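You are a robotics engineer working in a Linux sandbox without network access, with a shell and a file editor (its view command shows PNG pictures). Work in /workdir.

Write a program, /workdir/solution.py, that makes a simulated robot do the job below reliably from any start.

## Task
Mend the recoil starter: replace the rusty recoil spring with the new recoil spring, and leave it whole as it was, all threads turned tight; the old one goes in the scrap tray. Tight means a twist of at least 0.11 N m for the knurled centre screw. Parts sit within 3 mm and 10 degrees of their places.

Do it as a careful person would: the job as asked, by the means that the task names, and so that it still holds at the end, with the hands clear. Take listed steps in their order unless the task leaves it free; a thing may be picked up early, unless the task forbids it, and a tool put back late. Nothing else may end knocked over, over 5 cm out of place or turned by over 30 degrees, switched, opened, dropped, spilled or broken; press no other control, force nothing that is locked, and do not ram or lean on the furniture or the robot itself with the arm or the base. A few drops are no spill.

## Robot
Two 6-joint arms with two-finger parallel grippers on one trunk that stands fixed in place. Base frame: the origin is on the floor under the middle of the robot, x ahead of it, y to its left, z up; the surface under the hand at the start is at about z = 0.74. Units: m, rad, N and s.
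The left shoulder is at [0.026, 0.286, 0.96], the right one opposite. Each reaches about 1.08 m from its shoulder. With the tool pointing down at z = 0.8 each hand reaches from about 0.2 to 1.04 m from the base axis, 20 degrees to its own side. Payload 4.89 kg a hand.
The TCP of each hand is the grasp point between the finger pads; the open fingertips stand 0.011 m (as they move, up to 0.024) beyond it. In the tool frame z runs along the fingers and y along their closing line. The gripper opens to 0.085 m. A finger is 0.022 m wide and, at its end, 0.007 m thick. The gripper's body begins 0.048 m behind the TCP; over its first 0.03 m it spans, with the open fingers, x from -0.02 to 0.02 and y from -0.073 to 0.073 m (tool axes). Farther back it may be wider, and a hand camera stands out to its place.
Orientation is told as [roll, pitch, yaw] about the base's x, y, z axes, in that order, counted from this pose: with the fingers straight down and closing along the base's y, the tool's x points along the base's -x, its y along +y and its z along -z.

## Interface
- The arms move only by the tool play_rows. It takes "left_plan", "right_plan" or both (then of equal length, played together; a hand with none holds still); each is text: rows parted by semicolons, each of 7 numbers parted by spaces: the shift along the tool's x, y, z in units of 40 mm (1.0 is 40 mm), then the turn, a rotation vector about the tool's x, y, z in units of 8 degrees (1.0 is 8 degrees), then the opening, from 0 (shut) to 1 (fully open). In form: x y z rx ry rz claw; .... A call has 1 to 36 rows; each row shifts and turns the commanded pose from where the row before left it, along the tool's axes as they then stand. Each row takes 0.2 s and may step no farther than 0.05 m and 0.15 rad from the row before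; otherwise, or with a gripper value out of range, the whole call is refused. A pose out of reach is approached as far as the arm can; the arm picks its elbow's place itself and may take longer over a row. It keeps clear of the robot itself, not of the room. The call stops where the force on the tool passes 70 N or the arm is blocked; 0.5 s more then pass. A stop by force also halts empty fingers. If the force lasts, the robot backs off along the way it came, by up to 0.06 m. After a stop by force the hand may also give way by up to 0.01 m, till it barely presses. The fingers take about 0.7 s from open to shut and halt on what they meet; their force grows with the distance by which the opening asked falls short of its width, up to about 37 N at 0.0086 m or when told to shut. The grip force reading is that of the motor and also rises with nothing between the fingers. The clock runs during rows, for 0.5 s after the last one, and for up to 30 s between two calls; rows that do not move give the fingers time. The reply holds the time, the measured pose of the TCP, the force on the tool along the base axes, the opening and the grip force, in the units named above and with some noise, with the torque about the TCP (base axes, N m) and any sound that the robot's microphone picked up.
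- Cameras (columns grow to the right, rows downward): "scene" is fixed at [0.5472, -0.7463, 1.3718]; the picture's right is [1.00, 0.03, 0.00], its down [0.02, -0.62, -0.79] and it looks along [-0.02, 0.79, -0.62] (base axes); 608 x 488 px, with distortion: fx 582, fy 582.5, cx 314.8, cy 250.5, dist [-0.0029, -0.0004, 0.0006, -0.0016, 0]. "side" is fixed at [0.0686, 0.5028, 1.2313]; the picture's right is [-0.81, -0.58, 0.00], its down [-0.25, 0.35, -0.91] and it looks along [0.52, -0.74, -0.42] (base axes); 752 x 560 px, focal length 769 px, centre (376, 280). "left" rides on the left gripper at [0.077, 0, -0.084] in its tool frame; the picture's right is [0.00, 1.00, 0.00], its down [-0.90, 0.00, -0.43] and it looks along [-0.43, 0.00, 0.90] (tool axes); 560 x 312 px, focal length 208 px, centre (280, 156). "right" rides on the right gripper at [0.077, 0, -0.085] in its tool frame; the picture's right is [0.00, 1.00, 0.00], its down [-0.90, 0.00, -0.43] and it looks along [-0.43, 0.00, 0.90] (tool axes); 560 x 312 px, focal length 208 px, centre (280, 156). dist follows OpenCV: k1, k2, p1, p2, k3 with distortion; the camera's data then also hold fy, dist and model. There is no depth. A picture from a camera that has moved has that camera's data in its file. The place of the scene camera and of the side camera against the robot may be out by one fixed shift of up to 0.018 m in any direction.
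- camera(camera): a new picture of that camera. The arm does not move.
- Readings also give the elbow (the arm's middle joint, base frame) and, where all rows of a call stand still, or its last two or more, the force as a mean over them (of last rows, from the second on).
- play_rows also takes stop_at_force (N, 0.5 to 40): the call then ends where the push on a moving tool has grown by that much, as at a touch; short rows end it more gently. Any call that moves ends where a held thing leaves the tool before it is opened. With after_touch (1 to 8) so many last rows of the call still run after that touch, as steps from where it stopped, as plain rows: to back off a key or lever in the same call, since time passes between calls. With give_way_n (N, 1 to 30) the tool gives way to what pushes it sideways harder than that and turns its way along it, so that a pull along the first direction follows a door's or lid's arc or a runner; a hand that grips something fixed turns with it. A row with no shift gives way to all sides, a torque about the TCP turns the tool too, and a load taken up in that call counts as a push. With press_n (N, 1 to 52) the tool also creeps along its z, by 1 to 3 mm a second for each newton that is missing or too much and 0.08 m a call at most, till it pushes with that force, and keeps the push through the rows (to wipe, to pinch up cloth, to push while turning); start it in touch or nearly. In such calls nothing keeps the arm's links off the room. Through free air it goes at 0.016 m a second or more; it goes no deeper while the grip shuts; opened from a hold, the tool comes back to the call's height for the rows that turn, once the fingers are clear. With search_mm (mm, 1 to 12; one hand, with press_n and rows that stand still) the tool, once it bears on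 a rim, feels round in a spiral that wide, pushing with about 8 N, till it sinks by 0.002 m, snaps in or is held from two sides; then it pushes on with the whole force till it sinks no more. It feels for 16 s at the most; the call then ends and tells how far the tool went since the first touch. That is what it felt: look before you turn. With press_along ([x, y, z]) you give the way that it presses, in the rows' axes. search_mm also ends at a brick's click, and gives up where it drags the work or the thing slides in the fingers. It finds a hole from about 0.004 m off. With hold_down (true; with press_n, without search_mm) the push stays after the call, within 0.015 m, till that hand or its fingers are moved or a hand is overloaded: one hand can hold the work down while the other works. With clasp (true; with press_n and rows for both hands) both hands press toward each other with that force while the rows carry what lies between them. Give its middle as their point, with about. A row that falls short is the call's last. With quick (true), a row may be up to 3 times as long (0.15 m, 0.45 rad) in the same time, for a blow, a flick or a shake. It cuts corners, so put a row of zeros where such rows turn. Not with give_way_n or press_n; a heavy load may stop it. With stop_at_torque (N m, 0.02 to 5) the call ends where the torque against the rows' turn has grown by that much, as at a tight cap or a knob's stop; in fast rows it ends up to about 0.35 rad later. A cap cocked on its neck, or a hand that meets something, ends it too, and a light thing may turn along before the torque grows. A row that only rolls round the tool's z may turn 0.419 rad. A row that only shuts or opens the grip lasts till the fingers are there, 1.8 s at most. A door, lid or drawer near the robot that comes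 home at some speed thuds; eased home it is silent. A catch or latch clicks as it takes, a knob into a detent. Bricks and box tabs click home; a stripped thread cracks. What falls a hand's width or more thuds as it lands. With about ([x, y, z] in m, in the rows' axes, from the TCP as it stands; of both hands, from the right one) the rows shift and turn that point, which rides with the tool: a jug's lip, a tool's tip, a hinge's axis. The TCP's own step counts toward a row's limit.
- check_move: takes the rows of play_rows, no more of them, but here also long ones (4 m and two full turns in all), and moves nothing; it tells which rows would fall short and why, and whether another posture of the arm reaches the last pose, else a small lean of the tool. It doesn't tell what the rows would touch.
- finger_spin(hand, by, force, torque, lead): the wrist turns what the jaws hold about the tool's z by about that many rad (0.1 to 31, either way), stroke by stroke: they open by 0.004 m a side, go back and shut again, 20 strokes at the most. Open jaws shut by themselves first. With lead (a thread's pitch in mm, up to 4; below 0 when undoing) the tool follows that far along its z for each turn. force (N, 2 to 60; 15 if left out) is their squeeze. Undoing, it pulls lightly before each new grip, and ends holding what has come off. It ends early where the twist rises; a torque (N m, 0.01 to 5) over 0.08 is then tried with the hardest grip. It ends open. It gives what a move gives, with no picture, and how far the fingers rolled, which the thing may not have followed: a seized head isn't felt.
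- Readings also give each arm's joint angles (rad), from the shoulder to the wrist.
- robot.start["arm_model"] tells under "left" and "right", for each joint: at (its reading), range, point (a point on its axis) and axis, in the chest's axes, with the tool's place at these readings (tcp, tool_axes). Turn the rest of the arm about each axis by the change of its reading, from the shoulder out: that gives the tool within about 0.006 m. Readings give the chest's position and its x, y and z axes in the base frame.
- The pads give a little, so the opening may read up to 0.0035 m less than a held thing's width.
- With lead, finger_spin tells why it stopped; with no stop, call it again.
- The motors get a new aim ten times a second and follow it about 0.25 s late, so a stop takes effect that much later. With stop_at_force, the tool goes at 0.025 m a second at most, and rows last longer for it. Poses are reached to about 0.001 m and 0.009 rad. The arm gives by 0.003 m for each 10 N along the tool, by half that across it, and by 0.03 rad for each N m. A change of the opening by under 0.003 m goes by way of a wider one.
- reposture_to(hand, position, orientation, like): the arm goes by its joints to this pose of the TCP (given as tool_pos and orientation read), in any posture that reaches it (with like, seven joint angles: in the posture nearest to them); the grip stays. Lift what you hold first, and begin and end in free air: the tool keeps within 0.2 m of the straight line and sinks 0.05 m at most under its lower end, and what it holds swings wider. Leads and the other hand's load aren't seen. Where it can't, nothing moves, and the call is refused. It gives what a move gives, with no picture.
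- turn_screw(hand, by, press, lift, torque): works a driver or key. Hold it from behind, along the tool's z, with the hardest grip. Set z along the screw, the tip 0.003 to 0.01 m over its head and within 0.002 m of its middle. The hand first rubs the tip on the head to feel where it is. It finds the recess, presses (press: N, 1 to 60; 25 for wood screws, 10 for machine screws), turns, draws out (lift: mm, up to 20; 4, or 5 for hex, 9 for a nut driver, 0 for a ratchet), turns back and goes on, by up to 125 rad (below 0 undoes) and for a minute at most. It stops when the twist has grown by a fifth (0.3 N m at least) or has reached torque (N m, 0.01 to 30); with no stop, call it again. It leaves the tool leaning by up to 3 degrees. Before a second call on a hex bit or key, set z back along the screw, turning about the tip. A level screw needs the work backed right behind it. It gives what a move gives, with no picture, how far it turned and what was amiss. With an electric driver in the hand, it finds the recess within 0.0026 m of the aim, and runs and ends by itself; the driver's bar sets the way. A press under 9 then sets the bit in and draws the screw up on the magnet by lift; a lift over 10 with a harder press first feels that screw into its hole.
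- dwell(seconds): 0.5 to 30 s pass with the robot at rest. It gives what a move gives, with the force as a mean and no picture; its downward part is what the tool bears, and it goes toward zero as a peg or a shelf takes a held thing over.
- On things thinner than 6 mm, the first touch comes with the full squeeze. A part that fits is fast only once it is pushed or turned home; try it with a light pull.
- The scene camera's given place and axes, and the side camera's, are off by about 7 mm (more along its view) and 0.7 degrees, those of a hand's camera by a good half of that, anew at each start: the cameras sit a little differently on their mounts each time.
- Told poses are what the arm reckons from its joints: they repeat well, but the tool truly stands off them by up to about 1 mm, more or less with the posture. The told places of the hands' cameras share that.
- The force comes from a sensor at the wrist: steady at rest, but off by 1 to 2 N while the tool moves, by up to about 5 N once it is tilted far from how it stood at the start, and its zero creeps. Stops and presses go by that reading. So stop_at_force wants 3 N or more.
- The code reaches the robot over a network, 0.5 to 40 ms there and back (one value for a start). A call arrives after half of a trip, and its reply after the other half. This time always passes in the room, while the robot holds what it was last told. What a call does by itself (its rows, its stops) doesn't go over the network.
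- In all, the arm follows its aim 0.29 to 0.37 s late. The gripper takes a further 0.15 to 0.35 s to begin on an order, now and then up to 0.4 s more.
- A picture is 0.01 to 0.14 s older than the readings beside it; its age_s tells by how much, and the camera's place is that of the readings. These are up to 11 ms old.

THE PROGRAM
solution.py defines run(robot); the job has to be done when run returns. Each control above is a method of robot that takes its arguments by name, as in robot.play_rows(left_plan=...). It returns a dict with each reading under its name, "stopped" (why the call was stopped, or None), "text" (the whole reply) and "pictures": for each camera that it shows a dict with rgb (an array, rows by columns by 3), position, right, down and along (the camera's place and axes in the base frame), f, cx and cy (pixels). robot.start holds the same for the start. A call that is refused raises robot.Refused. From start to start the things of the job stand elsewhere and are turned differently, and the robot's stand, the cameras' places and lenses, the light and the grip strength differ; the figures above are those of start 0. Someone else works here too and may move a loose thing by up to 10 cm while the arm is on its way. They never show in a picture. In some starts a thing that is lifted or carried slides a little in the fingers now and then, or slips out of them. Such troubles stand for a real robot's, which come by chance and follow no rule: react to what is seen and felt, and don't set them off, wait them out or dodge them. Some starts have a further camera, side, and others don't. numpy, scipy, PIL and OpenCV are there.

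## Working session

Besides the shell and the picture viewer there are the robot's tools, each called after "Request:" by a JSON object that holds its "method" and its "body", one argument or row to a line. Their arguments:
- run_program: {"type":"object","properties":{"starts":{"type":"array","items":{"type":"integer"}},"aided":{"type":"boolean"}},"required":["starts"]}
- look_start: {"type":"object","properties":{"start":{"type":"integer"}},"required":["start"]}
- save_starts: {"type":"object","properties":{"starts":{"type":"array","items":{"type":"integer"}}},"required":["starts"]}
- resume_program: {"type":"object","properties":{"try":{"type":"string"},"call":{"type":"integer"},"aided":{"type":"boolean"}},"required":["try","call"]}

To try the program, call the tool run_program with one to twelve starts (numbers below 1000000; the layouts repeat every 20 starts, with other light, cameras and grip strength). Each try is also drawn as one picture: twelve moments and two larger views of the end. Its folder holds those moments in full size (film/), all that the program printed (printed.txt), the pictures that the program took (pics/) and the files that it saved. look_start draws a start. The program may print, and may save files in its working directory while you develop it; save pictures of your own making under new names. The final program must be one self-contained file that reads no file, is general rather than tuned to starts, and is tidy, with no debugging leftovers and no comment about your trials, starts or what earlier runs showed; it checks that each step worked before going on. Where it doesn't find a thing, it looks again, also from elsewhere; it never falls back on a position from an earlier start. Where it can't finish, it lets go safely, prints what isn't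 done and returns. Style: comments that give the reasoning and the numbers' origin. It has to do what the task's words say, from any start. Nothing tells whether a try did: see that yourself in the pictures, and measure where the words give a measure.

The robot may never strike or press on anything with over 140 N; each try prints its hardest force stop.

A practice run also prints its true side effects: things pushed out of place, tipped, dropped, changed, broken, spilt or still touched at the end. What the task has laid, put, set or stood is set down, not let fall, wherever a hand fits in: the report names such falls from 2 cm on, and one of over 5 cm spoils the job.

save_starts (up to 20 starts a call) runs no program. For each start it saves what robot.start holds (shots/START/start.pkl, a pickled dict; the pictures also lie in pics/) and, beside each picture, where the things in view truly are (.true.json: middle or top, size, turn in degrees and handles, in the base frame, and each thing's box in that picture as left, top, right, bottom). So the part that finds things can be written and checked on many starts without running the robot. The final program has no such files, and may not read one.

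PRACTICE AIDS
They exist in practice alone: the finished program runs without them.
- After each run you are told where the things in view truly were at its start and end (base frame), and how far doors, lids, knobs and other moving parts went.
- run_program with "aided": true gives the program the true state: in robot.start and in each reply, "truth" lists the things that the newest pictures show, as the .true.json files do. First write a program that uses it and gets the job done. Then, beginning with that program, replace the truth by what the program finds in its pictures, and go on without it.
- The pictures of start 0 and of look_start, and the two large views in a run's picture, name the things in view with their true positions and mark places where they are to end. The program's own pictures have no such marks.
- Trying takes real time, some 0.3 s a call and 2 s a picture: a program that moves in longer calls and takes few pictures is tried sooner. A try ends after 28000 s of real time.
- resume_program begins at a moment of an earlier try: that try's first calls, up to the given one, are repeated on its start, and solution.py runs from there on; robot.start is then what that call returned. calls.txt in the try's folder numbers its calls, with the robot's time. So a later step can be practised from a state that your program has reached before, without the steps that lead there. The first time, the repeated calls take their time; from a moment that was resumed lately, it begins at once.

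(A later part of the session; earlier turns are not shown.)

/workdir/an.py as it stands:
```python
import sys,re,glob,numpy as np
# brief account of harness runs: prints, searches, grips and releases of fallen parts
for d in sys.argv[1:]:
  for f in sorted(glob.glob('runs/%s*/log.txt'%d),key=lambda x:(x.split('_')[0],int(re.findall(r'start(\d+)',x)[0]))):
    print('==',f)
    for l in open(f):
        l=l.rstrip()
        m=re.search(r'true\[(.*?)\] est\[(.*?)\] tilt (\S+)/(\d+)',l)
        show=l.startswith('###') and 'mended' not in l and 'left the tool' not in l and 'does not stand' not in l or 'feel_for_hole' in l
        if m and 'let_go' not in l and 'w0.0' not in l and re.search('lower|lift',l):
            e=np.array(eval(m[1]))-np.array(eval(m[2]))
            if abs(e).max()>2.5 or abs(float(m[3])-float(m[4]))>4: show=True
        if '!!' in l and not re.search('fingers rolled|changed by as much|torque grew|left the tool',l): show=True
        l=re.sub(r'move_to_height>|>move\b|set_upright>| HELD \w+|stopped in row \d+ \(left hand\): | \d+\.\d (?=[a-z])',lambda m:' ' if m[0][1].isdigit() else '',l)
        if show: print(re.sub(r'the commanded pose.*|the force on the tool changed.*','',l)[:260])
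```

View /workdir/m.png

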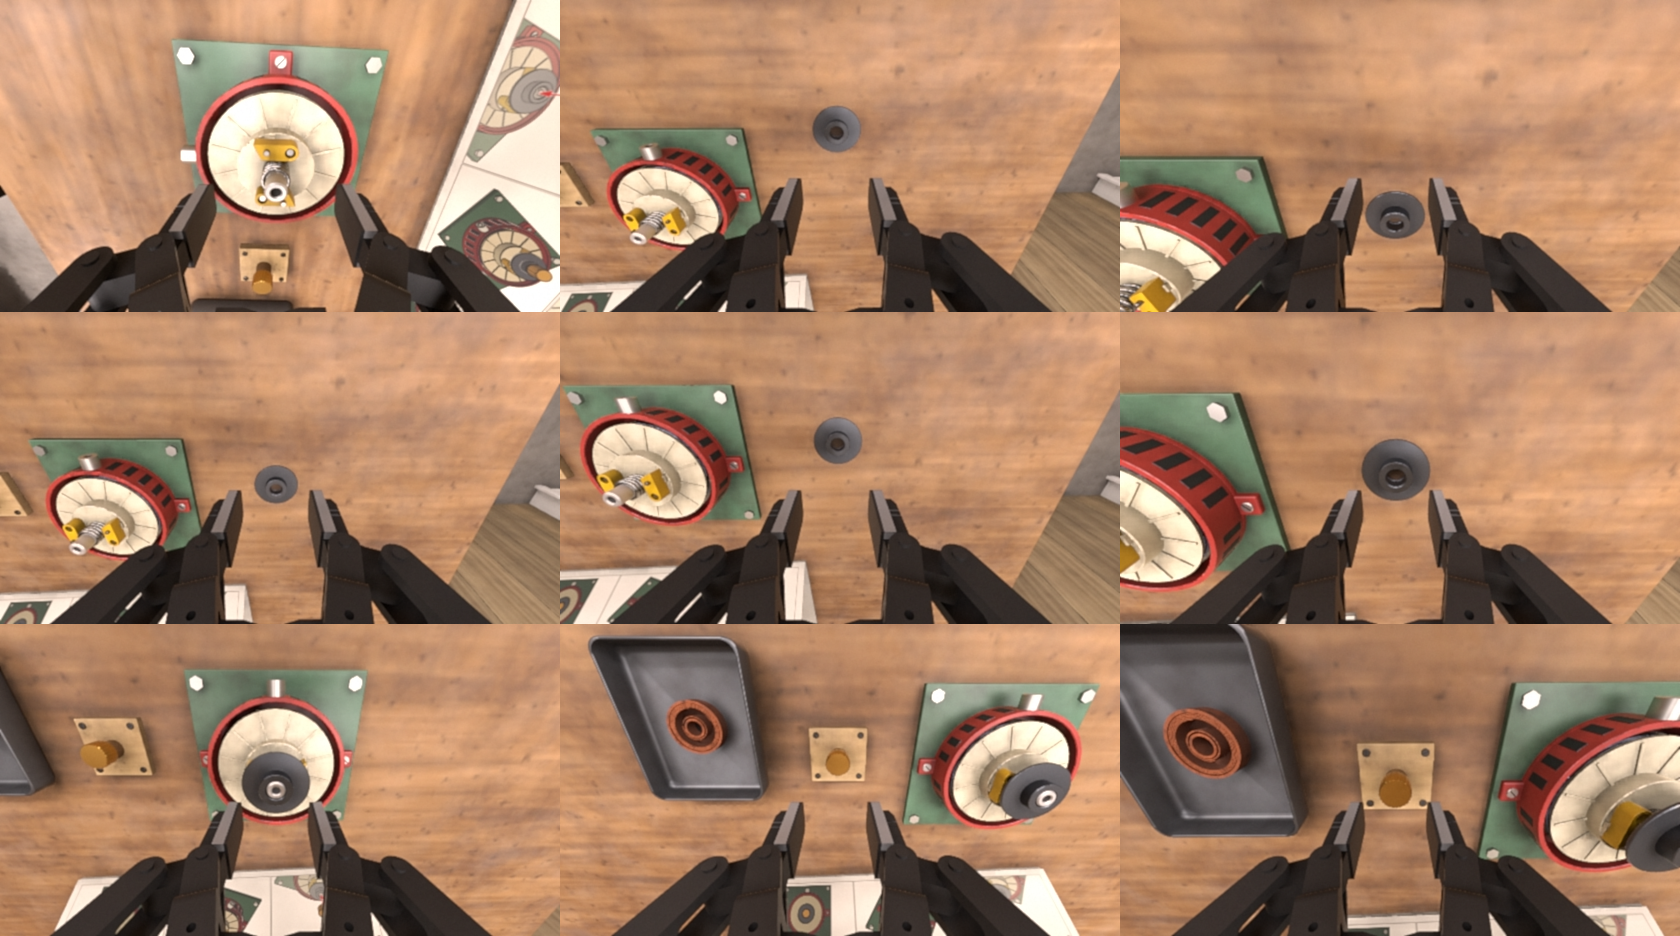

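View /workdir/m2.png

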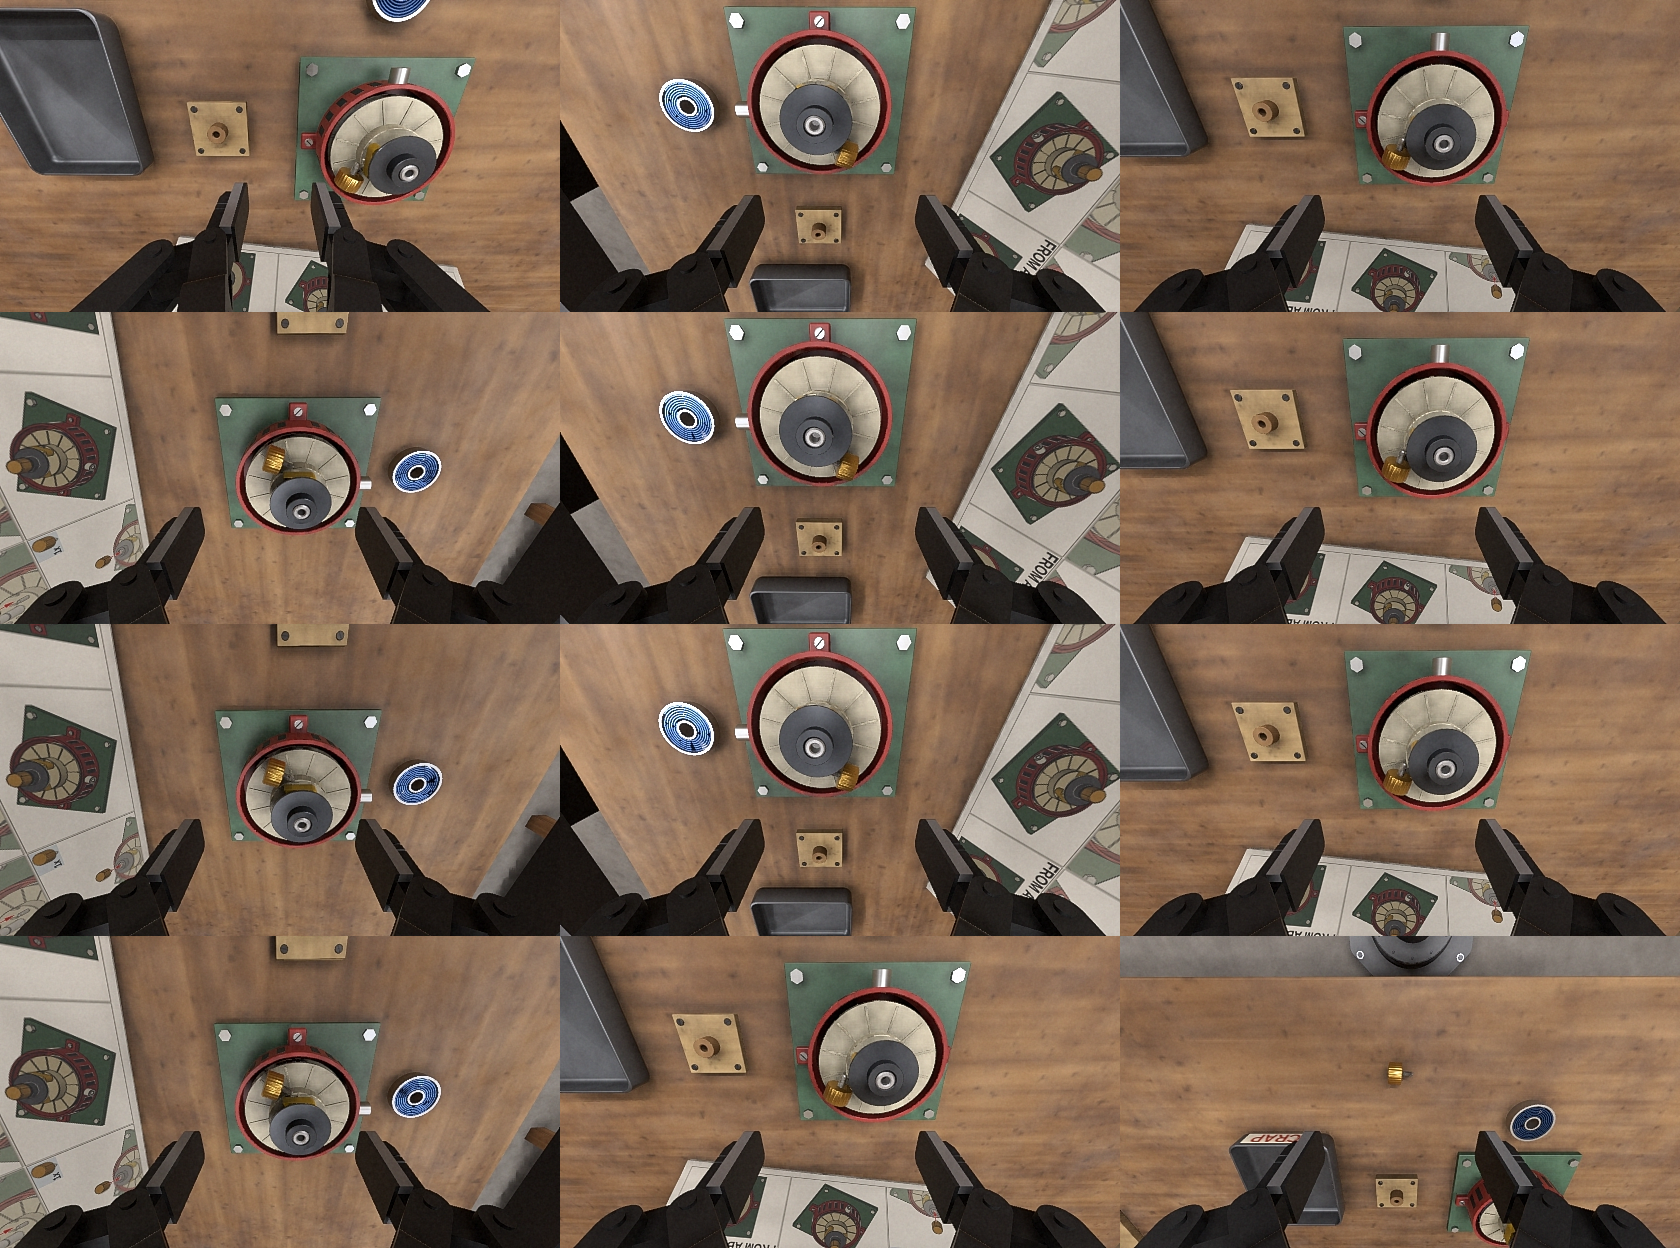

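Request:
{"method": "run_program", "body": {
  "starts": [410,411,412,413,414,415,416,417,418,419]
}}

```text
start 410: the program ran to its end; ended at 702 s after 208 calls; force stops 0; side effects: none; picture: runs/047_start410/film.png
truly, at the start (base frame, m): new recoil spring middle [0.504, 0.193, 0.747], turned 23.0 degrees; rope reel middle [0.66, 0.17, 0.785], turned -90.0 degrees; yellow starter pawl middle [0.66, 0.152, 0.8], turned -90.0 degrees; yellow starter pawl middle [0.66, 0.188, 0.8], turned 90.0 degrees; friction coil middle [0.66, 0.17, 0.801], turned -90.0 degrees; cam plate middle [0.66, 0.17, 0.815], turned -90.0 degrees; knurled centre screw middle [0.66, 0.17, 0.823], turned -90.0 degrees; scrap tray top [0.62, -0.135, 0.744], turned 90.0 degrees; scrap tray middle [0.62, -0.135, 0.754], turned -90.0 degrees
truly, at the end (base frame, m): new recoil spring middle [0.661, 0.17, 0.761], turned 23.0 degrees; rope reel middle [0.66, 0.17, 0.785], turned -91.0 degrees; yellow starter pawl middle [0.659, 0.151, 0.8], turned -91.0 degrees; yellow starter pawl middle [0.66, 0.188, 0.8], turned 89.0 degrees; friction coil middle [0.66, 0.17, 0.801], turned -91.0 degrees; cam plate middle [0.661, 0.17, 0.815], turned -90.0 degrees; knurled centre screw middle [0.66, 0.17, 0.823], turned -173.0 degrees; rusty recoil spring middle [0.62, -0.136, 0.75], turned -90.0 degrees; scrap tray top [0.62, -0.135, 0.744], turned 90.0 degrees; starter leaflet middle [0.974, 0.14, 0.873], turned -94.0 degrees; scrap tray middle [0.62, -0.135, 0.754], turned -90.0 degrees
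The starter is mended, and the rusty spring is in the scrap tray.

start 411: the program ran to its end; ended at 741 s after 226 calls; force stops 0; side effects: none; picture: runs/047_start411/film.png
truly, at the start (base frame, m): new recoil spring middle [0.341, 0.043, 0.747], turned -96.0 degrees; rope reel middle [0.51, 0.12, 0.785], turned -90.0 degrees; yellow starter pawl middle [0.51, 0.102, 0.8], turned -90.0 degrees; yellow starter pawl middle [0.51, 0.138, 0.8], turned 90.0 degrees; friction coil middle [0.51, 0.12, 0.801], turned -90.0 degrees; cam plate middle [0.51, 0.12, 0.815], turned -90.0 degrees; knurled centre screw middle [0.51, 0.12, 0.823], turned -90.0 degrees; scrap tray top [0.47, -0.185, 0.744], turned 90.0 degrees; starter leaflet middle [0.778, 0.114, 0.873], turned -82.0 degrees; scrap tray middle [0.47, -0.185, 0.754], turned -90.0 degrees
truly, at the end (base frame, m): new recoil spring middle [0.51, 0.12, 0.761], turned -96.0 degrees; rope reel middle [0.511, 0.12, 0.785], turned -90.0 degrees; yellow starter pawl middle [0.511, 0.101, 0.8], turned -89.0 degrees; yellow starter pawl middle [0.51, 0.139, 0.8], turned 90.0 degrees; friction coil middle [0.51, 0.12, 0.801], turned -90.0 degrees; cam plate middle [0.51, 0.12, 0.815], turned -90.0 degrees; knurled centre screw middle [0.51, 0.12, 0.823], turned 73.0 degrees; rusty recoil spring middle [0.47, -0.186, 0.75], turned -90.0 degrees; scrap tray top [0.47, -0.185, 0.744], turned 90.0 degrees; starter leaflet middle [0.778, 0.114, 0.873], turned -82.0 degrees; scrap tray middle [0.47, -0.185, 0.754], turned -90.0 degrees; bronze pivot bush middle [0.54, -0.57, 0.757], turned -90.0 degrees; bronze pivot bush middle [0.54, -0.52, 0.757], turned -90.0 degrees; rubber damper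 middle [0.598, -0.57, 0.756], turned -90.0 degrees; rubber damper middle [0.598, -0.52, 0.756], turned -90.0 degrees; needle bearing middle [0.656, -0.67, 0.773], turned -90.0 degrees
Trying again: the centre screw is not in the fingers.
The starter is mended, and the rusty spring is in the scrap tray.

start 412: the program ran to its end; ended at 720 s after 219 calls; force stops 0; side effects: none; picture: runs/047_start412/film.png
truly, at the start (base frame, m): new recoil spring middle [0.581, -0.032, 0.747], turned -19.0 degrees; rope reel middle [0.71, 0.12, 0.785], turned -90.0 degrees; yellow starter pawl middle [0.71, 0.102, 0.8], turned -90.0 degrees; yellow starter pawl middle [0.71, 0.138, 0.8], turned 90.0 degrees; friction coil middle [0.71, 0.12, 0.801], turned -90.0 degrees; cam plate middle [0.71, 0.12, 0.815], turned -90.0 degrees; knurled centre screw middle [0.71, 0.12, 0.823], turned -90.0 degrees; scrap tray top [0.67, -0.185, 0.744], turned 90.0 degrees; scrap tray middle [0.67, -0.185, 0.754], turned -90.0 degrees; bronze pivot bush middle [0.74, -0.52, 0.757], turned -90.0 degrees
truly, at the end (base frame, m): new recoil spring middle [0.71, 0.119, 0.761], turned -18.0 degrees; rope reel middle [0.71, 0.12, 0.785], turned -90.0 degrees; yellow starter pawl middle [0.711, 0.101, 0.8], turned -90.0 degrees; yellow starter pawl middle [0.71, 0.138, 0.8], turned 90.0 degrees; friction coil middle [0.71, 0.12, 0.801], turned -90.0 degrees; cam plate middle [0.711, 0.12, 0.815], turned -85.0 degrees; knurled centre screw middle [0.71, 0.12, 0.823], turned 79.0 degrees; rusty recoil spring middle [0.671, -0.185, 0.75], turned -90.0 degrees; scrap tray top [0.67, -0.185, 0.744], turned 90.0 degrees; starter leaflet middle [1.026, 0.07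, 0.873], turned -102.0 degrees; scrap tray middle [0.67, -0.185, 0.754], turned -90.0 degrees
The starter is mended, and the rusty spring is in the scrap tray.

start 413: the program ran to its end; ended at 717 s after 227 calls; force stops 0; side effects: none; picture: runs/047_start413/film.png
truly, at the start (base frame, m): new recoil spring middle [0.802, -0.026, 0.747], turned -95.0 degrees; rope reel middle [0.771, 0.163, 0.785], turned -45.0 degrees; yellow starter pawl middle [0.784, 0.15, 0.8], turned -45.0 degrees; yellow starter pawl middle [0.758, 0.176, 0.8], turned 135.0 degrees; friction coil middle [0.771, 0.163, 0.801], turned -45.0 degrees; cam plate middle [0.771, 0.163, 0.815], turned -45.0 degrees; knurled centre screw middle [0.771, 0.163, 0.823], turned -45.0 degrees; scrap tray top [0.958, -0.081, 0.744], turned 135.0 degrees
truly, at the end (base frame, m): new recoil spring middle [0.771, 0.162, 0.761], turned -95.0 degrees; rope reel middle [0.771, 0.162, 0.785], turned -46.0 degrees; yellow starter pawl middle [0.784, 0.149, 0.8], turned -46.0 degrees; yellow starter pawl middle [0.758, 0.176, 0.8], turned 133.0 degrees; friction coil middle [0.77, 0.163, 0.801], turned -47.0 degrees; cam plate middle [0.77, 0.163, 0.815], turned -45.0 degrees; knurled centre screw middle [0.771, 0.163, 0.823], turned 128.0 degrees; rusty recoil spring middle [0.954, -0.079, 0.75], turned -74.0 degrees; scrap tray top [0.958, -0.081, 0.744], turned 135.0 degrees; starter leaflet middle [0.957, 0.32, 0.873], turned -63.0 degrees; scrap tray middle [0.958, -0.081, 0.754], turned -45.0 degrees
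The starter is mended, and the rusty spring is in the scrap tray.

start 414: the program ran to its end; ended at 714 s after 224 calls; force stops 0; side effects: none; picture: runs/047_start414/film.png
truly, at the start (base frame, m): new recoil spring middle [0.389, 0.05, 0.747], turned 16.0 degrees; rope reel middle [0.56, 0.02, 0.785], turned -90.0 degrees; yellow starter pawl middle [0.56, 0.002, 0.8], turned -90.0 degrees; yellow starter pawl middle [0.56, 0.038, 0.8], turned 90.0 degrees; cam plate middle [0.56, 0.02, 0.815], turned -90.0 degrees; knurled centre screw middle [0.56, 0.02, 0.823], turned -90.0 degrees; scrap tray top [0.369, -0.213, 0.744], turned -61.0 degrees; starter leaflet middle [0.897, -0.046, 0.873], turned -106.0 degrees; scrap tray middle [0.369, -0.213, 0.754], turned 119.0 degrees
truly, at the end (base frame, m): new recoil spring middle [0.561, 0.02, 0.761], turned 16.0 degrees; rope reel middle [0.56, 0.02, 0.785], turned -89.0 degrees; yellow starter pawl middle [0.56, 0.001, 0.8], turned -89.0 degrees; yellow starter pawl middle [0.559, 0.038, 0.8], turned 91.0 degrees; friction coil middle [0.56, 0.02, 0.801], turned -89.0 degrees; cam plate middle [0.561, 0.02, 0.815], turned -90.0 degrees; knurled centre screw middle [0.56, 0.02, 0.823], turned 81.0 degrees; rusty recoil spring middle [0.367, -0.215, 0.75], turned -90.0 degrees; scrap tray top [0.369, -0.213, 0.744], turned -61.0 degrees; starter leaflet middle [0.897, -0.046, 0.873], turned -106.0 degrees; scrap tray middle [0.369, -0.213, 0.754], turned 119.0 degrees; bronze pivot bush middle [0.59, -0.62, 0.757], turned -90.0 degrees; bronze pivot bush middle [0.59, -0.67, 0.757], turned -90.0 degrees; rubber damper middle [0.648, -0.62, 0.756], turned -90.0 degrees
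Trying again: the cam plate is not in the fingers.
The starter is mended, and the rusty spring is in the scrap tray.

start 415: the program ran to its end; ended at 730 s after 216 calls; force stops 0; side effects: none; picture: runs/047_start415/film.png
truly, at the start (base frame, m): new recoil spring middle [0.415, 0.041, 0.747], turned -53.0 degrees; rope reel middle [0.61, 0.12, 0.785], turned -90.0 degrees; yellow starter pawl middle [0.61, 0.102, 0.8], turned -90.0 degrees; yellow starter pawl middle [0.61, 0.138, 0.8], turned 90.0 degrees; cam plate middle [0.61, 0.12, 0.815], turned -90.0 degrees; knurled centre screw middle [0.61, 0.12, 0.823], turned -90.0 degrees; scrap tray top [0.57, -0.185, 0.744], turned 90.0 degrees; scrap tray middle [0.57, -0.185, 0.754], turned -90.0 degrees; starter leaflet middle [0.865, 0.179, 0.873], turned -90.0 degrees
truly, at the end (base frame, m): new recoil spring middle [0.61, 0.12, 0.761], turned -47.0 degrees; rope reel middle [0.61, 0.121, 0.785], turned -89.0 degrees; yellow starter pawl middle [0.61, 0.102, 0.8], turned -89.0 degrees; friction coil middle [0.61, 0.12, 0.801], turned -89.0 degrees; cam plate middle [0.611, 0.12, 0.815], turned -90.0 degrees; knurled centre screw middle [0.61, 0.12, 0.823], turned 78.0 degrees; rusty recoil spring middle [0.57, -0.187, 0.75], turned -90.0 degrees; scrap tray top [0.57, -0.185, 0.744], turned 90.0 degrees; starter leaflet middle [0.865, 0.179, 0.873], turned -90.0 degrees; scrap tray middle [0.57, -0.185, 0.754], turned -90.0 degrees
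The starter is mended, and the rusty spring is in the scrap tray.

start 416: the program ran to its end; ended at 717 s after 214 calls; force stops 0; side effects: none; picture: runs/047_start416/film.png
truly, at the start (base frame, m): new recoil spring middle [0.409, 0.037, 0.747], turned -149.0 degrees; rope reel middle [0.56, 0.07, 0.785], turned -90.0 degrees; yellow starter pawl middle [0.56, 0.052, 0.8], turned -90.0 degrees; yellow starter pawl middle [0.56, 0.088, 0.8], turned 90.0 degrees; friction coil middle [0.56, 0.07, 0.801], turned -90.0 degrees; cam plate middle [0.56, 0.07, 0.815], turned -90.0 degrees; knurled centre screw middle [0.56, 0.07, 0.823], turned -90.0 degrees; scrap tray top [0.52, -0.235, 0.744], turned 90.0 degrees; starter leaflet middle [0.789, 0.073, 0.873], turned -100.0 degrees; scrap tray middle [0.52, -0.235, 0.754], turned -90.0 degrees; starter grips carton middle [1.0, 0.4, 0.78], turned -83.0 degrees
truly, at the end (base frame, m): new recoil spring middle [0.56, 0.07, 0.761], turned -149.0 degrees; rope reel middle [0.56, 0.07, 0.785], turned -89.0 degrees; yellow starter pawl middle [0.561, 0.051, 0.8], turned -89.0 degrees; yellow starter pawl middle [0.559, 0.088, 0.8], turned 91.0 degrees; friction coil middle [0.56, 0.07, 0.801], turned -89.0 degrees; cam plate middle [0.56, 0.07, 0.815], turned -90.0 degrees; knurled centre screw middle [0.56, 0.07, 0.823], turned 82.0 degrees; rusty recoil spring middle [0.522, -0.236, 0.75], turned -90.0 degrees; scrap tray top [0.52, -0.235, 0.744], turned 90.0 degrees; starter leaflet middle [0.789, 0.073, 0.873], turned -100.0 degrees; scrap tray middle [0.52, -0.235, 0.754], turned -90.0 degrees; bronze pivot bush middle [0.59, -0.57, 0.757], turned -90.0 degrees; bronze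 pivot bush middle [0.59, -0.62, 0.757], turned -90.0 degrees; rubber damper middle [0.648, -0.57, 0.756], turned -90.0 degrees; rubber damper middle [0.648, -0.62, 0.756], turned -90.0 degrees
The starter is mended, and the rusty spring is in the scrap tray.

start 417: the program ran to its end; ended at 714 s after 210 calls; force stops 0; side effects: none; picture: runs/047_start417/film.png
truly, at the start (base frame, m): new recoil spring middle [0.305, 0.032, 0.747], turned -70.0 degrees; rope reel middle [0.51, 0.12, 0.785], turned -90.0 degrees; yellow starter pawl middle [0.51, 0.102, 0.8], turned -90.0 degrees; yellow starter pawl middle [0.51, 0.138, 0.8], turned 90.0 degrees; cam plate middle [0.51, 0.12, 0.815], turned -90.0 degrees; knurled centre screw middle [0.51, 0.12, 0.823], turned -90.0 degrees; scrap tray top [0.47, -0.185, 0.744], turned 90.0 degrees; starter leaflet middle [0.717, 0.001, 0.873], turned -100.0 degrees; scrap tray middle [0.47, -0.185, 0.754], turned -90.0 degrees
truly, at the end (base frame, m): new recoil spring middle [0.51, 0.12, 0.761], turned -71.0 degrees; rope reel middle [0.51, 0.12, 0.785], turned -91.0 degrees; yellow starter pawl middle [0.51, 0.102, 0.8], turned -91.0 degrees; yellow starter pawl middle [0.51, 0.139, 0.8], turned 89.0 degrees; friction coil middle [0.51, 0.12, 0.801], turned -91.0 degrees; cam plate middle [0.51, 0.119, 0.815], turned -90.0 degrees; knurled centre screw middle [0.51, 0.12, 0.823], turned 168.0 degrees; rusty recoil spring middle [0.469, -0.187, 0.75], turned -90.0 degrees; scrap tray top [0.47, -0.185, 0.744], turned 90.0 degrees; starter leaflet middle [0.717, 0.001, 0.873], turned -100.0 degrees; scrap tray middle [0.47, -0.185, 0.754], turned -90.0 degrees; bronze pivot bush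 middle [0.54, -0.57, 0.757], turned -90.0 degrees; bronze pivot bush middle [0.54, -0.52, 0.757], turned -90.0 degrees; rubber damper middle [0.598, -0.57, 0.756], turned -90.0 degrees; rubber damper middle [0.598, -0.52, 0.756], turned -90.0 degrees; needle bearing middle [0.656, -0.67, 0.773], turned -90.0 degrees
The starter is mended, and the rusty spring is in the scrap tray.

start 418: the program ran to its end; ended at 738 s after 236 calls; force stops 0; side effects: none; picture: runs/047_start418/film.png
truly, at the start (base frame, m): new recoil spring middle [0.394, 0.029, 0.747], turned -16.0 degrees; rope reel middle [0.51, 0.17, 0.785], turned -90.0 degrees; yellow starter pawl middle [0.51, 0.152, 0.8], turned -90.0 degrees; yellow starter pawl middle [0.51, 0.188, 0.8], turned 90.0 degrees; friction coil middle [0.51, 0.17, 0.801], turned -90.0 degrees; cam plate middle [0.51, 0.17, 0.815], turned -90.0 degrees; knurled centre screw middle [0.51, 0.17, 0.823], turned -90.0 degrees; scrap tray top [0.47, -0.135, 0.744], turned 90.0 degrees; scrap tray middle [0.47, -0.135, 0.754], turned -90.0 degrees; starter leaflet middle [0.728, 0.09, 0.873], turned -103.0 degrees; bronze pivot bush middle [0.54, -0.47, 0.757], turned -90.0 degrees
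truly, at the end (base frame, m): new recoil spring middle [0.51, 0.169, 0.761], turned -16.0 degrees; rope reel middle [0.51, 0.17, 0.785], turned -88.0 degrees; yellow starter pawl middle [0.511, 0.152, 0.8], turned -88.0 degrees; yellow starter pawl middle [0.509, 0.189, 0.8], turned 92.0 degrees; friction coil middle [0.51, 0.17, 0.801], turned -87.0 degrees; cam plate middle [0.511, 0.17, 0.815], turned -89.0 degrees; knurled centre screw middle [0.51, 0.17, 0.823], turned -172.0 degrees; rusty recoil spring middle [0.47, -0.136, 0.75], turned -88.0 degrees; scrap tray top [0.47, -0.135, 0.744], turned 90.0 degrees; starter leaflet middle [0.728, 0.09, 0.873], turned -103.0 degrees; scrap tray middle [0.47, -0.135, 0.754], turned -90.0 degrees; bronze pivot bush middle [0.54, -0.52, 0.757], turned -90.0 degrees; bronze pivot bush middle [0.54, -0.47, 0.757], turned -90.0 degrees; rubber damper middle [0.598, -0.52, 0.756], turned -90.0 degrees; rubber damper middle [0.598, -0.47, 0.756], turned -90.0 degrees; needle bearing middle [0.656, -0.62, 0.773], turned -90.0 degrees
Trying again: the new spring is no longer where it was.
Trying again: the cam plate is not in the fingers.
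The starter is mended, and the rusty spring is in the scrap tray.

start 419: the program ran to its end; ended at 725 s after 222 calls; force stops 0; side effects: none; picture: runs/047_start419/film.png
truly, at the start (base frame, m): new recoil spring middle [0.31, 0.114, 0.747], turned -3.0 degrees; rope reel middle [0.51, 0.17, 0.785], turned -90.0 degrees; yellow starter pawl middle [0.51, 0.152, 0.8], turned -90.0 degrees; yellow starter pawl middle [0.51, 0.188, 0.8], turned 90.0 degrees; cam plate middle [0.51, 0.17, 0.815], turned -90.0 degrees; knurled centre screw middle [0.51, 0.17, 0.823], turned -90.0 degrees; scrap tray top [0.47, -0.135, 0.744], turned 90.0 degrees; starter leaflet middle [0.769, 0.142, 0.873], turned -92.0 degrees; scrap tray middle [0.47, -0.135, 0.754], turned -90.0 degrees; starter grips carton middle [0.95, 0.5, 0.78], turned -83.0 degrees
truly, at the end (base frame, m): new recoil spring middle [0.51, 0.17, 0.761], turned -3.0 degrees; rope reel middle [0.51, 0.17, 0.785], turned -89.0 degrees; yellow starter pawl middle [0.51, 0.152, 0.8], turned -89.0 degrees; yellow starter pawl middle [0.509, 0.189, 0.8], turned 91.0 degrees; friction coil middle [0.51, 0.17, 0.801], turned -90.0 degrees; cam plate middle [0.51, 0.17, 0.815], turned -90.0 degrees; knurled centre screw middle [0.51, 0.17, 0.823], turned -32.0 degrees; rusty recoil spring middle [0.47, -0.135, 0.75], turned -90.0 degrees; scrap tray top [0.47, -0.135, 0.744], turned 90.0 degrees; starter leaflet middle [0.769, 0.142, 0.873], turned -92.0 degrees; scrap tray middle [0.47, -0.135, 0.754], turned -90.0 degrees; bronze pivot bush middle [0.54, -0.52, 0.757], turned -90.0 degrees; bronze pivot bush middle [0.54, -0.47, 0.757], turned -90.0 degrees; rubber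 damper middle [0.598, -0.52, 0.756], turned -90.0 degrees; rubber damper middle [0.598, -0.47, 0.756], turned -90.0 degrees; needle bearing middle [0.656, -0.62, 0.773], turned -90.0 degrees
The starter is mended, and the rusty spring is in the scrap tray.
```

```bash
cd /workdir; python - <<'E'
from PIL import Image
import glob, numpy as np, cv2
out=[]
for run in ['047_start415','047_start416','047_start410','046_start404','047_start419','046_start402']:
    best=[]
    for f in sorted(glob.glob(f'runs/{run}/pics/*_left.png')):
        a=np.array(Image.open(f).convert('RGB')).astype(int)
        m=(a[...,2]>a[...,0]+30)
        m[:, :200]=0; m[:,360:]=0
        best.append((m.sum(),f,m))
    best.sort(key=lambda t:-t[0])
    for n,f,m in best[:2]:
        y,x=np.argwhere(m).mean(0).astype(int)
        out.append(Image.open(f).convert('RGB').crop((x-55,y-55,x+55,y+55)).resize((400,400),Image.BICUBIC))
W=Image.new('RGB',(1600,1200+312))
for i,im in enumerate(out): W.paste(im,((i%4)*400,(i//4)*400))
fs=sorted(glob.glob('runs/047_start415/pics/*_left.png'))[-6:-3]
for i,f in enumerate(fs): W.paste(Image.open(f),(i*540,1200))
W.save('m.png')
E
```

```text
(no output)
```

View /workdir/m.png

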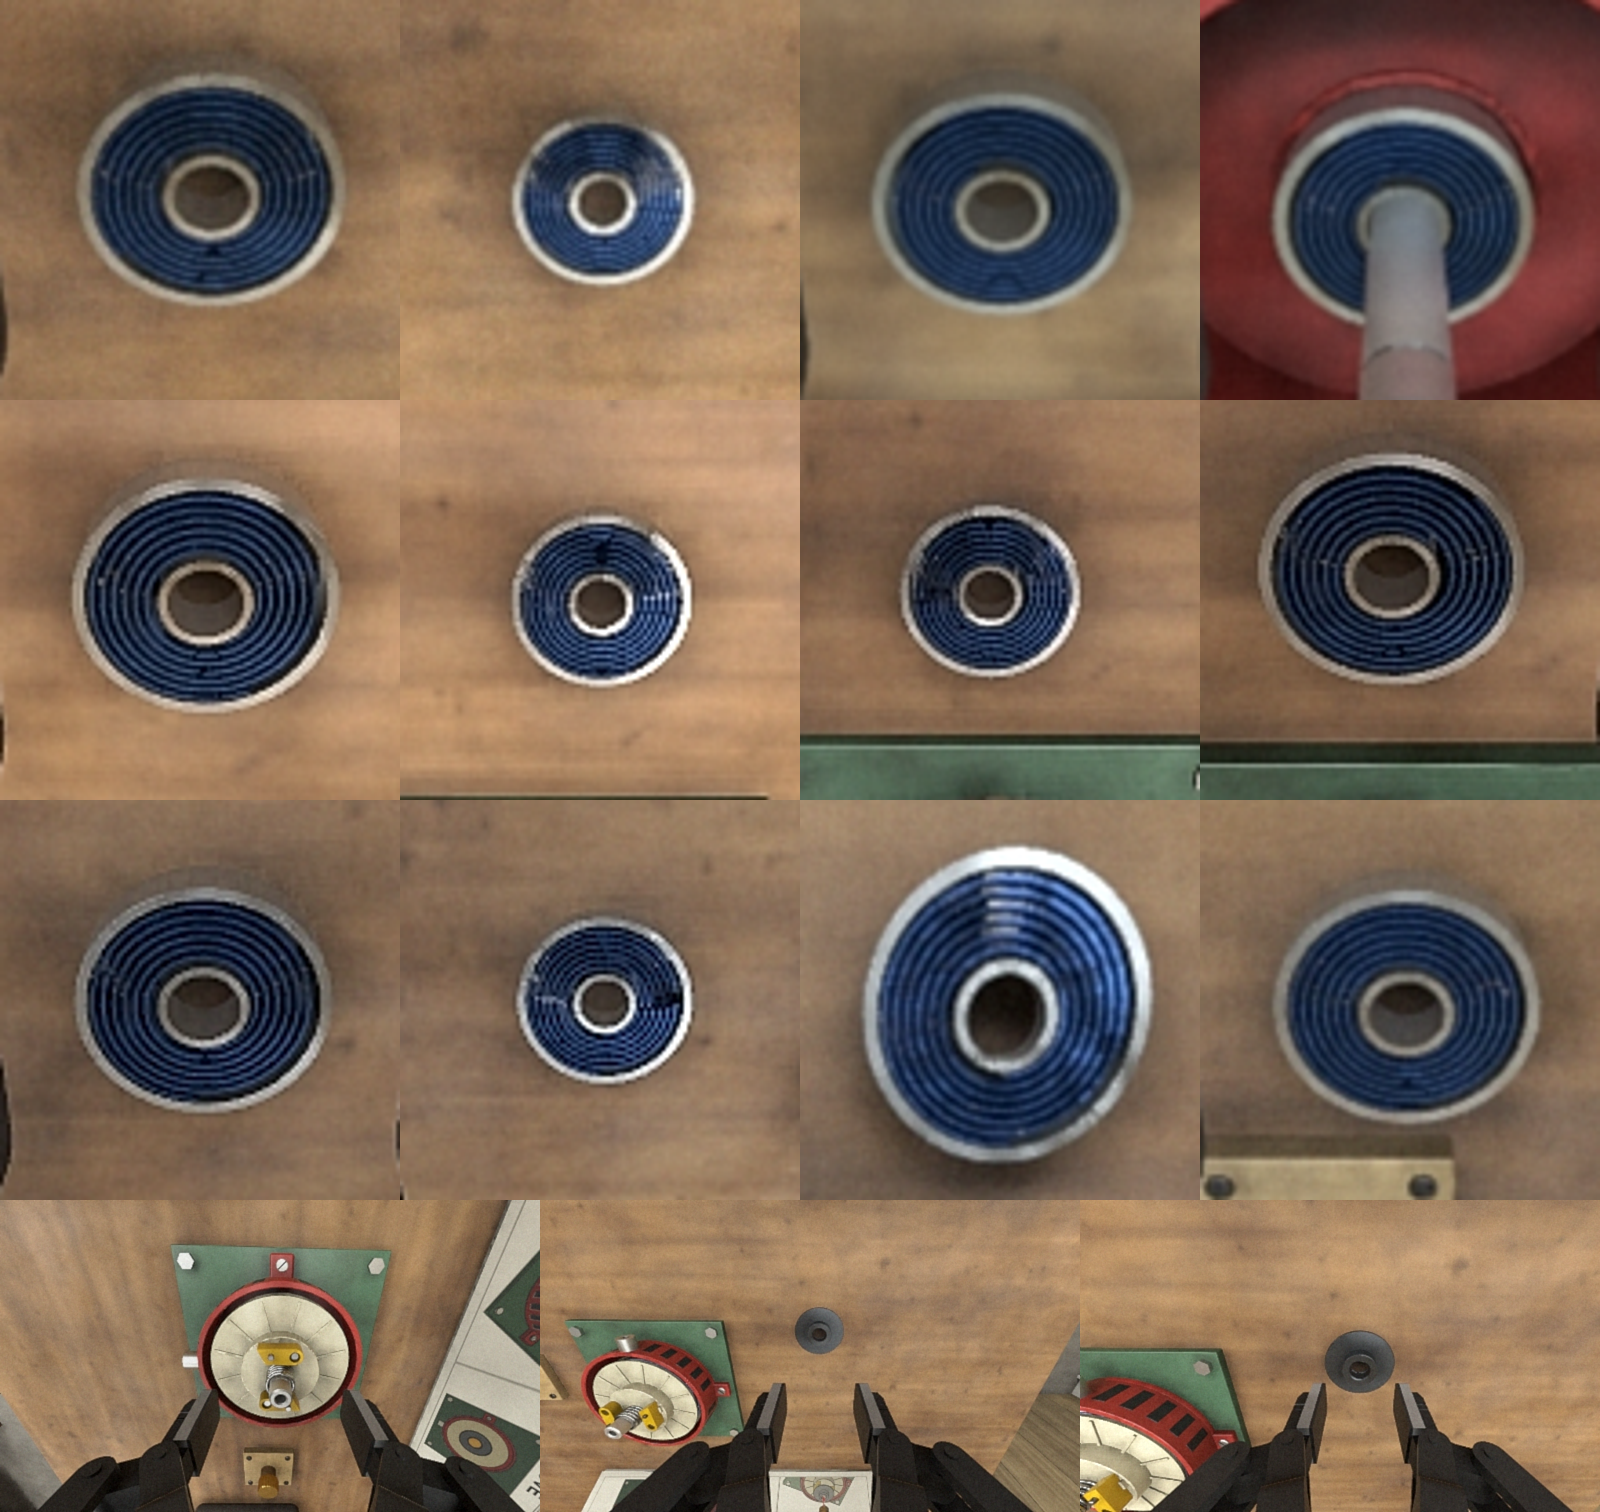

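```bash
cd /workdir; cat mk.sh; cat dev/harness.py; cat dev/tr.py; python an.py 045_start65 | grep -v 'out of reach' | cut -c1-200 | head -60
```

```text
#!/bin/sh
(cat /workdir/main.py; echo; echo "MODE=dict($1)"; cat /workdir/dev/harness.py) > /workdir/solution.py && python3 -m py_compile /workdir/solution.py


# ======== development harness
_run = run
class _Log:
    def __init__(s, robot):
        s.r=robot; s.Refused=robot.Refused; s.T={}; s.n=0; s.k=0; s.last=robot.start; s.f=open('log.txt','w',buffering=1); s.job=None; s.plan={}
        s.upd(robot.start); s.start={k:v for k,v in robot.start.items() if k!='truth'}; s.hist=[]
    def upd(s, r):
        k=0
        for t in r.get('truth',[]):
            if 'centre' not in t: continue
            n=t['name']
            if 'pawl' in n: n+=str(k); k+=1
            s.T[n]=t
    def inject(s,n,kw,st,h):
        import random
        H=s.job.held
        if n!='play_rows' or H is None or H[0].name not in MODE.get('drop',()): return
        top=st.split('>')[0]
        if 'press_n' in kw or h+'_plan' not in kw or not st.endswith('move'): return
        key=(H[0].name,top)
        if top not in MODE.get('tops',('into_stand','onto_bench','into_tray','onto_post','screw_home')): return
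        if key not in s.plan:
            s.plan[key]=[random.choices(['lift','carry','lower'],MODE.get('phases',(3,5,2)))[0] if random.random()<MODE.get('p',1) else None for _ in range(MODE.get('times',1))]
        if not s.plan[key]: return
        ph='lift' if 'lift>' in st else 'lower' if ('lower>' in st or 'settle>' in st) else 'carry' if 'carry>' in st else None
        rows=kw[h+'_plan'].split(';')
        if ph is None or ph!=s.plan[key][0] or len(rows)<6: return
        s.plan[key].pop(0)
        k=random.randrange(0,min(len(rows)-4,MODE.get('kmax',99) if ph=='lift' else 99))
        op='%.4f'%((H.width+0.005)/0.085)
        if MODE.get('flip') and ph=='carry':
            pass
        if MODE.get('tip') and ph=='carry':
            a=random.uniform(*MODE['tip'])*random.choice((-1,1)); m=int(abs(a)/0.14)+1; cl=rows[0].split()[6]
            s.r.play_rows(**{h+'_plan':';'.join(rows[:k]+['0 0 0 %.4f 0 0 %s'%(a/m/math.radians(8),cl)]*m+['0 0 0 0 0 0 '+cl]*2)}); s.n+=1
            rows=['0 0 0 0 0 0 0']*6; k=0
        rows=rows[:k]+[' '.join(x.split()[:6]+[op]) for x in rows[k:k+4]]
        r=s.r.play_rows(**{**kw,h+'_plan':';'.join(rows)})
        s.r.dwell(seconds=1.5)
        r=s.r.play_rows(**{h+'_plan':'0 0 0 0 0 0 0'}); s.n+=2; s.upd(r)
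        r['stopped']='the held thing left the tool'
        nm={'new spring':'new recoil spring','rusty spring':'rusty recoil spring','centre screw':'knurled centre screw'}.get(H[0].name,H[0].name)
        names=[nm]+([x for x in s.T if 'pawl' in x or 'coil'==x[-4:]] if nm=='rope reel' else [])
        seen={t['name'] for t in r.get('truth',[])}
        s.f.write('### DROP call %d z%.0f %s %s %s %d/%d: '%(s.n,r[h+'_tool_pos'][2]*1e3,H[0].name,top,ph,k,len(kw[h+'_plan'].split(';'))-2)+'; '.join('%s%s z%.0f tilt %s yaw %s'%('' if x.rstrip('01') in seen else '?',((np.array(s.T[x]['centre'][:2])-s.job.post)*1e3).round().tolist(),s.T[x]['centre'][2]*1e3,s.T[x].get('tilt'),s.T[x].get('yaw')) for x in names if x in s.T)+'\n')
        return r
    def __getattr__(s, n):
        import pickle,inspect
        f=getattr(s.r,n)
        def g(**kw):
            st=[x.function for x in inspect.stack(0)[1:]]
            st='>'.join(x for x in reversed(st[:st.index('run')]) if x not in('<lambda>','play','shift','persist','<genexpr>','<module>'))
            h=s.job.arm.hand
            r=s.inject(n,kw,st,h) or f(**kw); s.upd(r); s.n+=1
            if n=='camera':
                a=s.job.arm
                pickle.dump({'pic':r['pictures'][kw['camera']],'p':a.tcp,'R':a.axes,'w':a.width,'truth':r.get('truth'),'mount':a.mount.copy(),'post':s.job.post,'stand':s.job.stand,'tray':s.job.tray,'st':st,'held':s.job.held and (s.job.held[0].name,*s.job.held[1:])},open('c%03d.pkl'%s.n,'wb'))
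                s.f.write('%3d PIC %s\n'%(s.n,st))
            elif n!='check_move':
                p=np.array(r[h+'_tool_pos']); o=r[h+'_orientation']; R=about_z(o[2])@turn([0,o[1],0])@turn([o[0],0,0])@DOWN
                l='%3d %6.1f %s p%s o%s w%.1f F%s'%(s.n,r['time_s'],st,(p*1e3).round(1).tolist(),np.round(o,2).tolist(),r[h+'_grip_width']*1e3,r[h+'_ft_force'])
                H=s.job.held
                if H is not None:
                    nm,dz={'new spring':('new recoil spring',.0065),'rusty spring':('rusty recoil spring',.0065),'rope reel':('rope reel',.018),'cam plate':('cam plate',.006),'centre screw':('knurled centre screw',.001),'friction coil':('friction coil',.008)}.get(H[0].name,('',0))
                    if nm in s.T:
                        t=s.T[nm]; b=np.array(t['centre'])-dz*(R@H[2])[:,2]
                        l+=' HELD %s true%s est%s tilt %s/%.0f'%(nm[:5],((R.T@(b-p))*1e3).round(1).tolist(),(H[1]*1e3).round(1).tolist(),t.get('tilt'),math.degrees(np.linalg.norm(pose_of(p,R@H[2])[3:5])))
                ex=[x for x in r['text'].split('\n') if 'joints allow' not in x and not x.startswith(('left_','right_','chest','time','strokes','stops so far'))]
                if ex: l+=' !! '+' | '.join(ex)[:420]
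                s.f.write(l+'\n')
            s.hist.append((n,st,dict(s.T)))
            return {k:v for k,v in r.items() if k!='truth'}
        return g
def run(robot):
    import builtins,pickle,traceback
    global Job,print,fallen_pose,detect,fit
    FP,DE,FI=fallen_pose,detect,fit
    sup=[]
    def fit(*a,**k):
        r=FI(*a,**k); sup.append(r[1]); return r
    def detect(view,thing,near,within,z=BENCH_Z):
        sup.clear(); p=DE(view,thing,near,within,z)
        L.f.write('    DET %s z%.3f sup %s off %s\n'%(thing.name,z,'%.2f'%max(sup) if sup else '-',p is not None and '%.1f'%(apart(p,near)*1e3))); return p
    def fallen_pose(views,part,near,within,ro=()):
        p,a=FP(views,part,near,within,ro)
        nm,dz={'new spring':('new recoil spring',.0065),'rusty spring':('rusty recoil spring',.0065),'rope reel':('rope reel',.018),'cam plate':('cam plate',.006),'centre screw':('knurled centre screw',.001),'friction coil':('friction coil',.008)}[part.name]
        t=L.T.get(nm)
        pickle.dump((part.name,np.array(near),within,len(views),t),open('f%03d.pkl'%L.n,'wb'))
        L.f.write('### FALLEN %d %s views %d like %.2f '%(L.n,part.name,len(views),a)+('' if p is None or t is None else 'err %s slant %s true %s z%.0f tilt %s'%(((p[:3]+dz*axes_of(p)[:,2]-t['centre'])*1e3).round(1).tolist(),np.degrees(slant_of(axes_of(p))).round().tolist(),((np.array(t['centre'][:2])-L.job.post)*1e3).round().tolist(),t['centre'][2]*1e3,t.get('tilt')))+'\n')
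        return p,a
    L=_Log(robot); J=Job
    def mk(r):
        L.job=J(r)
        if 'steps' in MODE:
            S=L.job.steps(); L.job.steps=lambda:[S[i] if isinstance(i,int) else (i,lambda i=i:eval(i,globals(),{'j':L.job})) for i in MODE['steps']]
        return L.job
    Job=mk
    def print(*a):
        L.f.write('### '+' '.join(map(str,a))+'\n'); (MODE.get('quiet') and 'Trying' in str(a[0])) or builtins.print(*a)
    try: _run(L)
    except Exception: print(traceback.format_exc())
    finally:
        Job=J; fallen_pose,detect,fit=FP,DE,FI
        L.f.write('post %s stand %s mount %s spots %s\n'%(L.job.post,L.job.stand,L.job.arm.mount.round(4),{k.name:v.round(3).tolist() for k,v in L.job.spots.items()}))
        pickle.dump(L.hist,open('hist.pkl','wb'))
import pickle,sys
h=pickle.load(open('/workdir/runs/%s/hist.pkl'%sys.argv[1],'rb'))
last=None
for i,(n,st,T) in enumerate(h):
    c=[v for k,v in T.items() if sys.argv[2] in k]
    k=None if not c else (tuple(round(x,3) for x in c[0]['centre']),c[0].get('tilt'),c[0].get('yaw'))
    if k!=last and i>=int(sys.argv[3]): print(i+1,st[-50:],k)
    last=k
== runs/045_start65/log.txt
### DROP call 80 z863 cam plate onto_bench carry 0/10: [-22.0, 74.0] z761 tilt 134 yaw 130.0
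### FALLEN 96 cam plate views 3 like 0.86 err [-1.0, -1.9, -2.0] slant [-81.0, 128.0] true [-22.0, 74.0] z761 tilt 134
### FALLEN 102 cam plate views 3 like 0.76 err [-1.0, -1.1, -0.9] slant [-77.0, 125.0] true [-22.0, 74.0] z761 tilt 134
113  turn_over>carry>lift>move p[485.7, 97.1, 869.7] o[0.0, 0.0, -1.35] w53.2 F[0.3, 0.2, -0.7] p true[2.5, 0.7, 13.2] est[0.9, -0.1, 13.7] tilt 134/125
115  turn_over>lower_onto>lower>move p[304.8, -206.2, 767.9] o[0.0, 0.0, -1.57] w52.5 F[-0.4, -0.4, 1.5] p true[2.1, 1.1, 13.5] est[0.9, -0.1, 13.7] tilt 149/125 !! 
### FALLEN 125 cam plate views 3 like 0.90 err [0.5, -1.1, 7.6] slant [-17.0, 9.0] true [-206.0, -236.0] z746 tilt 180
### Trying again: the fingers met something on their way down to the cam plate.
### FALLEN 139 cam plate views 3 like 0.93 err [-1.6, -0.9, 1.2] slant [-145.0, 175.0] true [-206.0, -236.0] z746 tilt 180
### Trying again: the fingers met something on their way down to the cam plate.
### FALLEN 153 cam plate views 3 like 0.93 err [-1.6, -0.4, 1.3] slant [-141.0, 174.0] true [-206.0, -236.0] z746 tilt 180
### Trying again: the fingers met something on their way down to the cam plate.
### FALLEN 168 cam plate views 3 like 0.92 err [-1.3, -0.5, 1.3] slant [-122.0, 174.0] true [-206.0, -236.0] z746 tilt 180
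### FALLEN 188 cam plate views 3 like 0.90 err [0.8, -0.5, 8.6] slant [-14.0, 10.0] true [-204.0, -225.0] z746 tilt 180
### Trying again: the fingers met something on their way down to the cam plate.
### FALLEN 201 cam plate views 3 like 0.94 err [-1.1, -1.0, 1.1] slant [-127.0, 175.0] true [-204.0, -225.0] z746 tilt 180
### FALLEN 221 cam plate views 3 like 0.89 err [-1.9, 0.1, 2.2] slant [168.0, 170.0] true [-204.0, -225.0] z746 tilt 180
### Trying again: the fingers met something on their way down to the cam plate.
### Stopped: the cam plate cannot be set upright. Not done: take the cam plate off; j.shift(NEW_SPRING,j.onto_bench).
```

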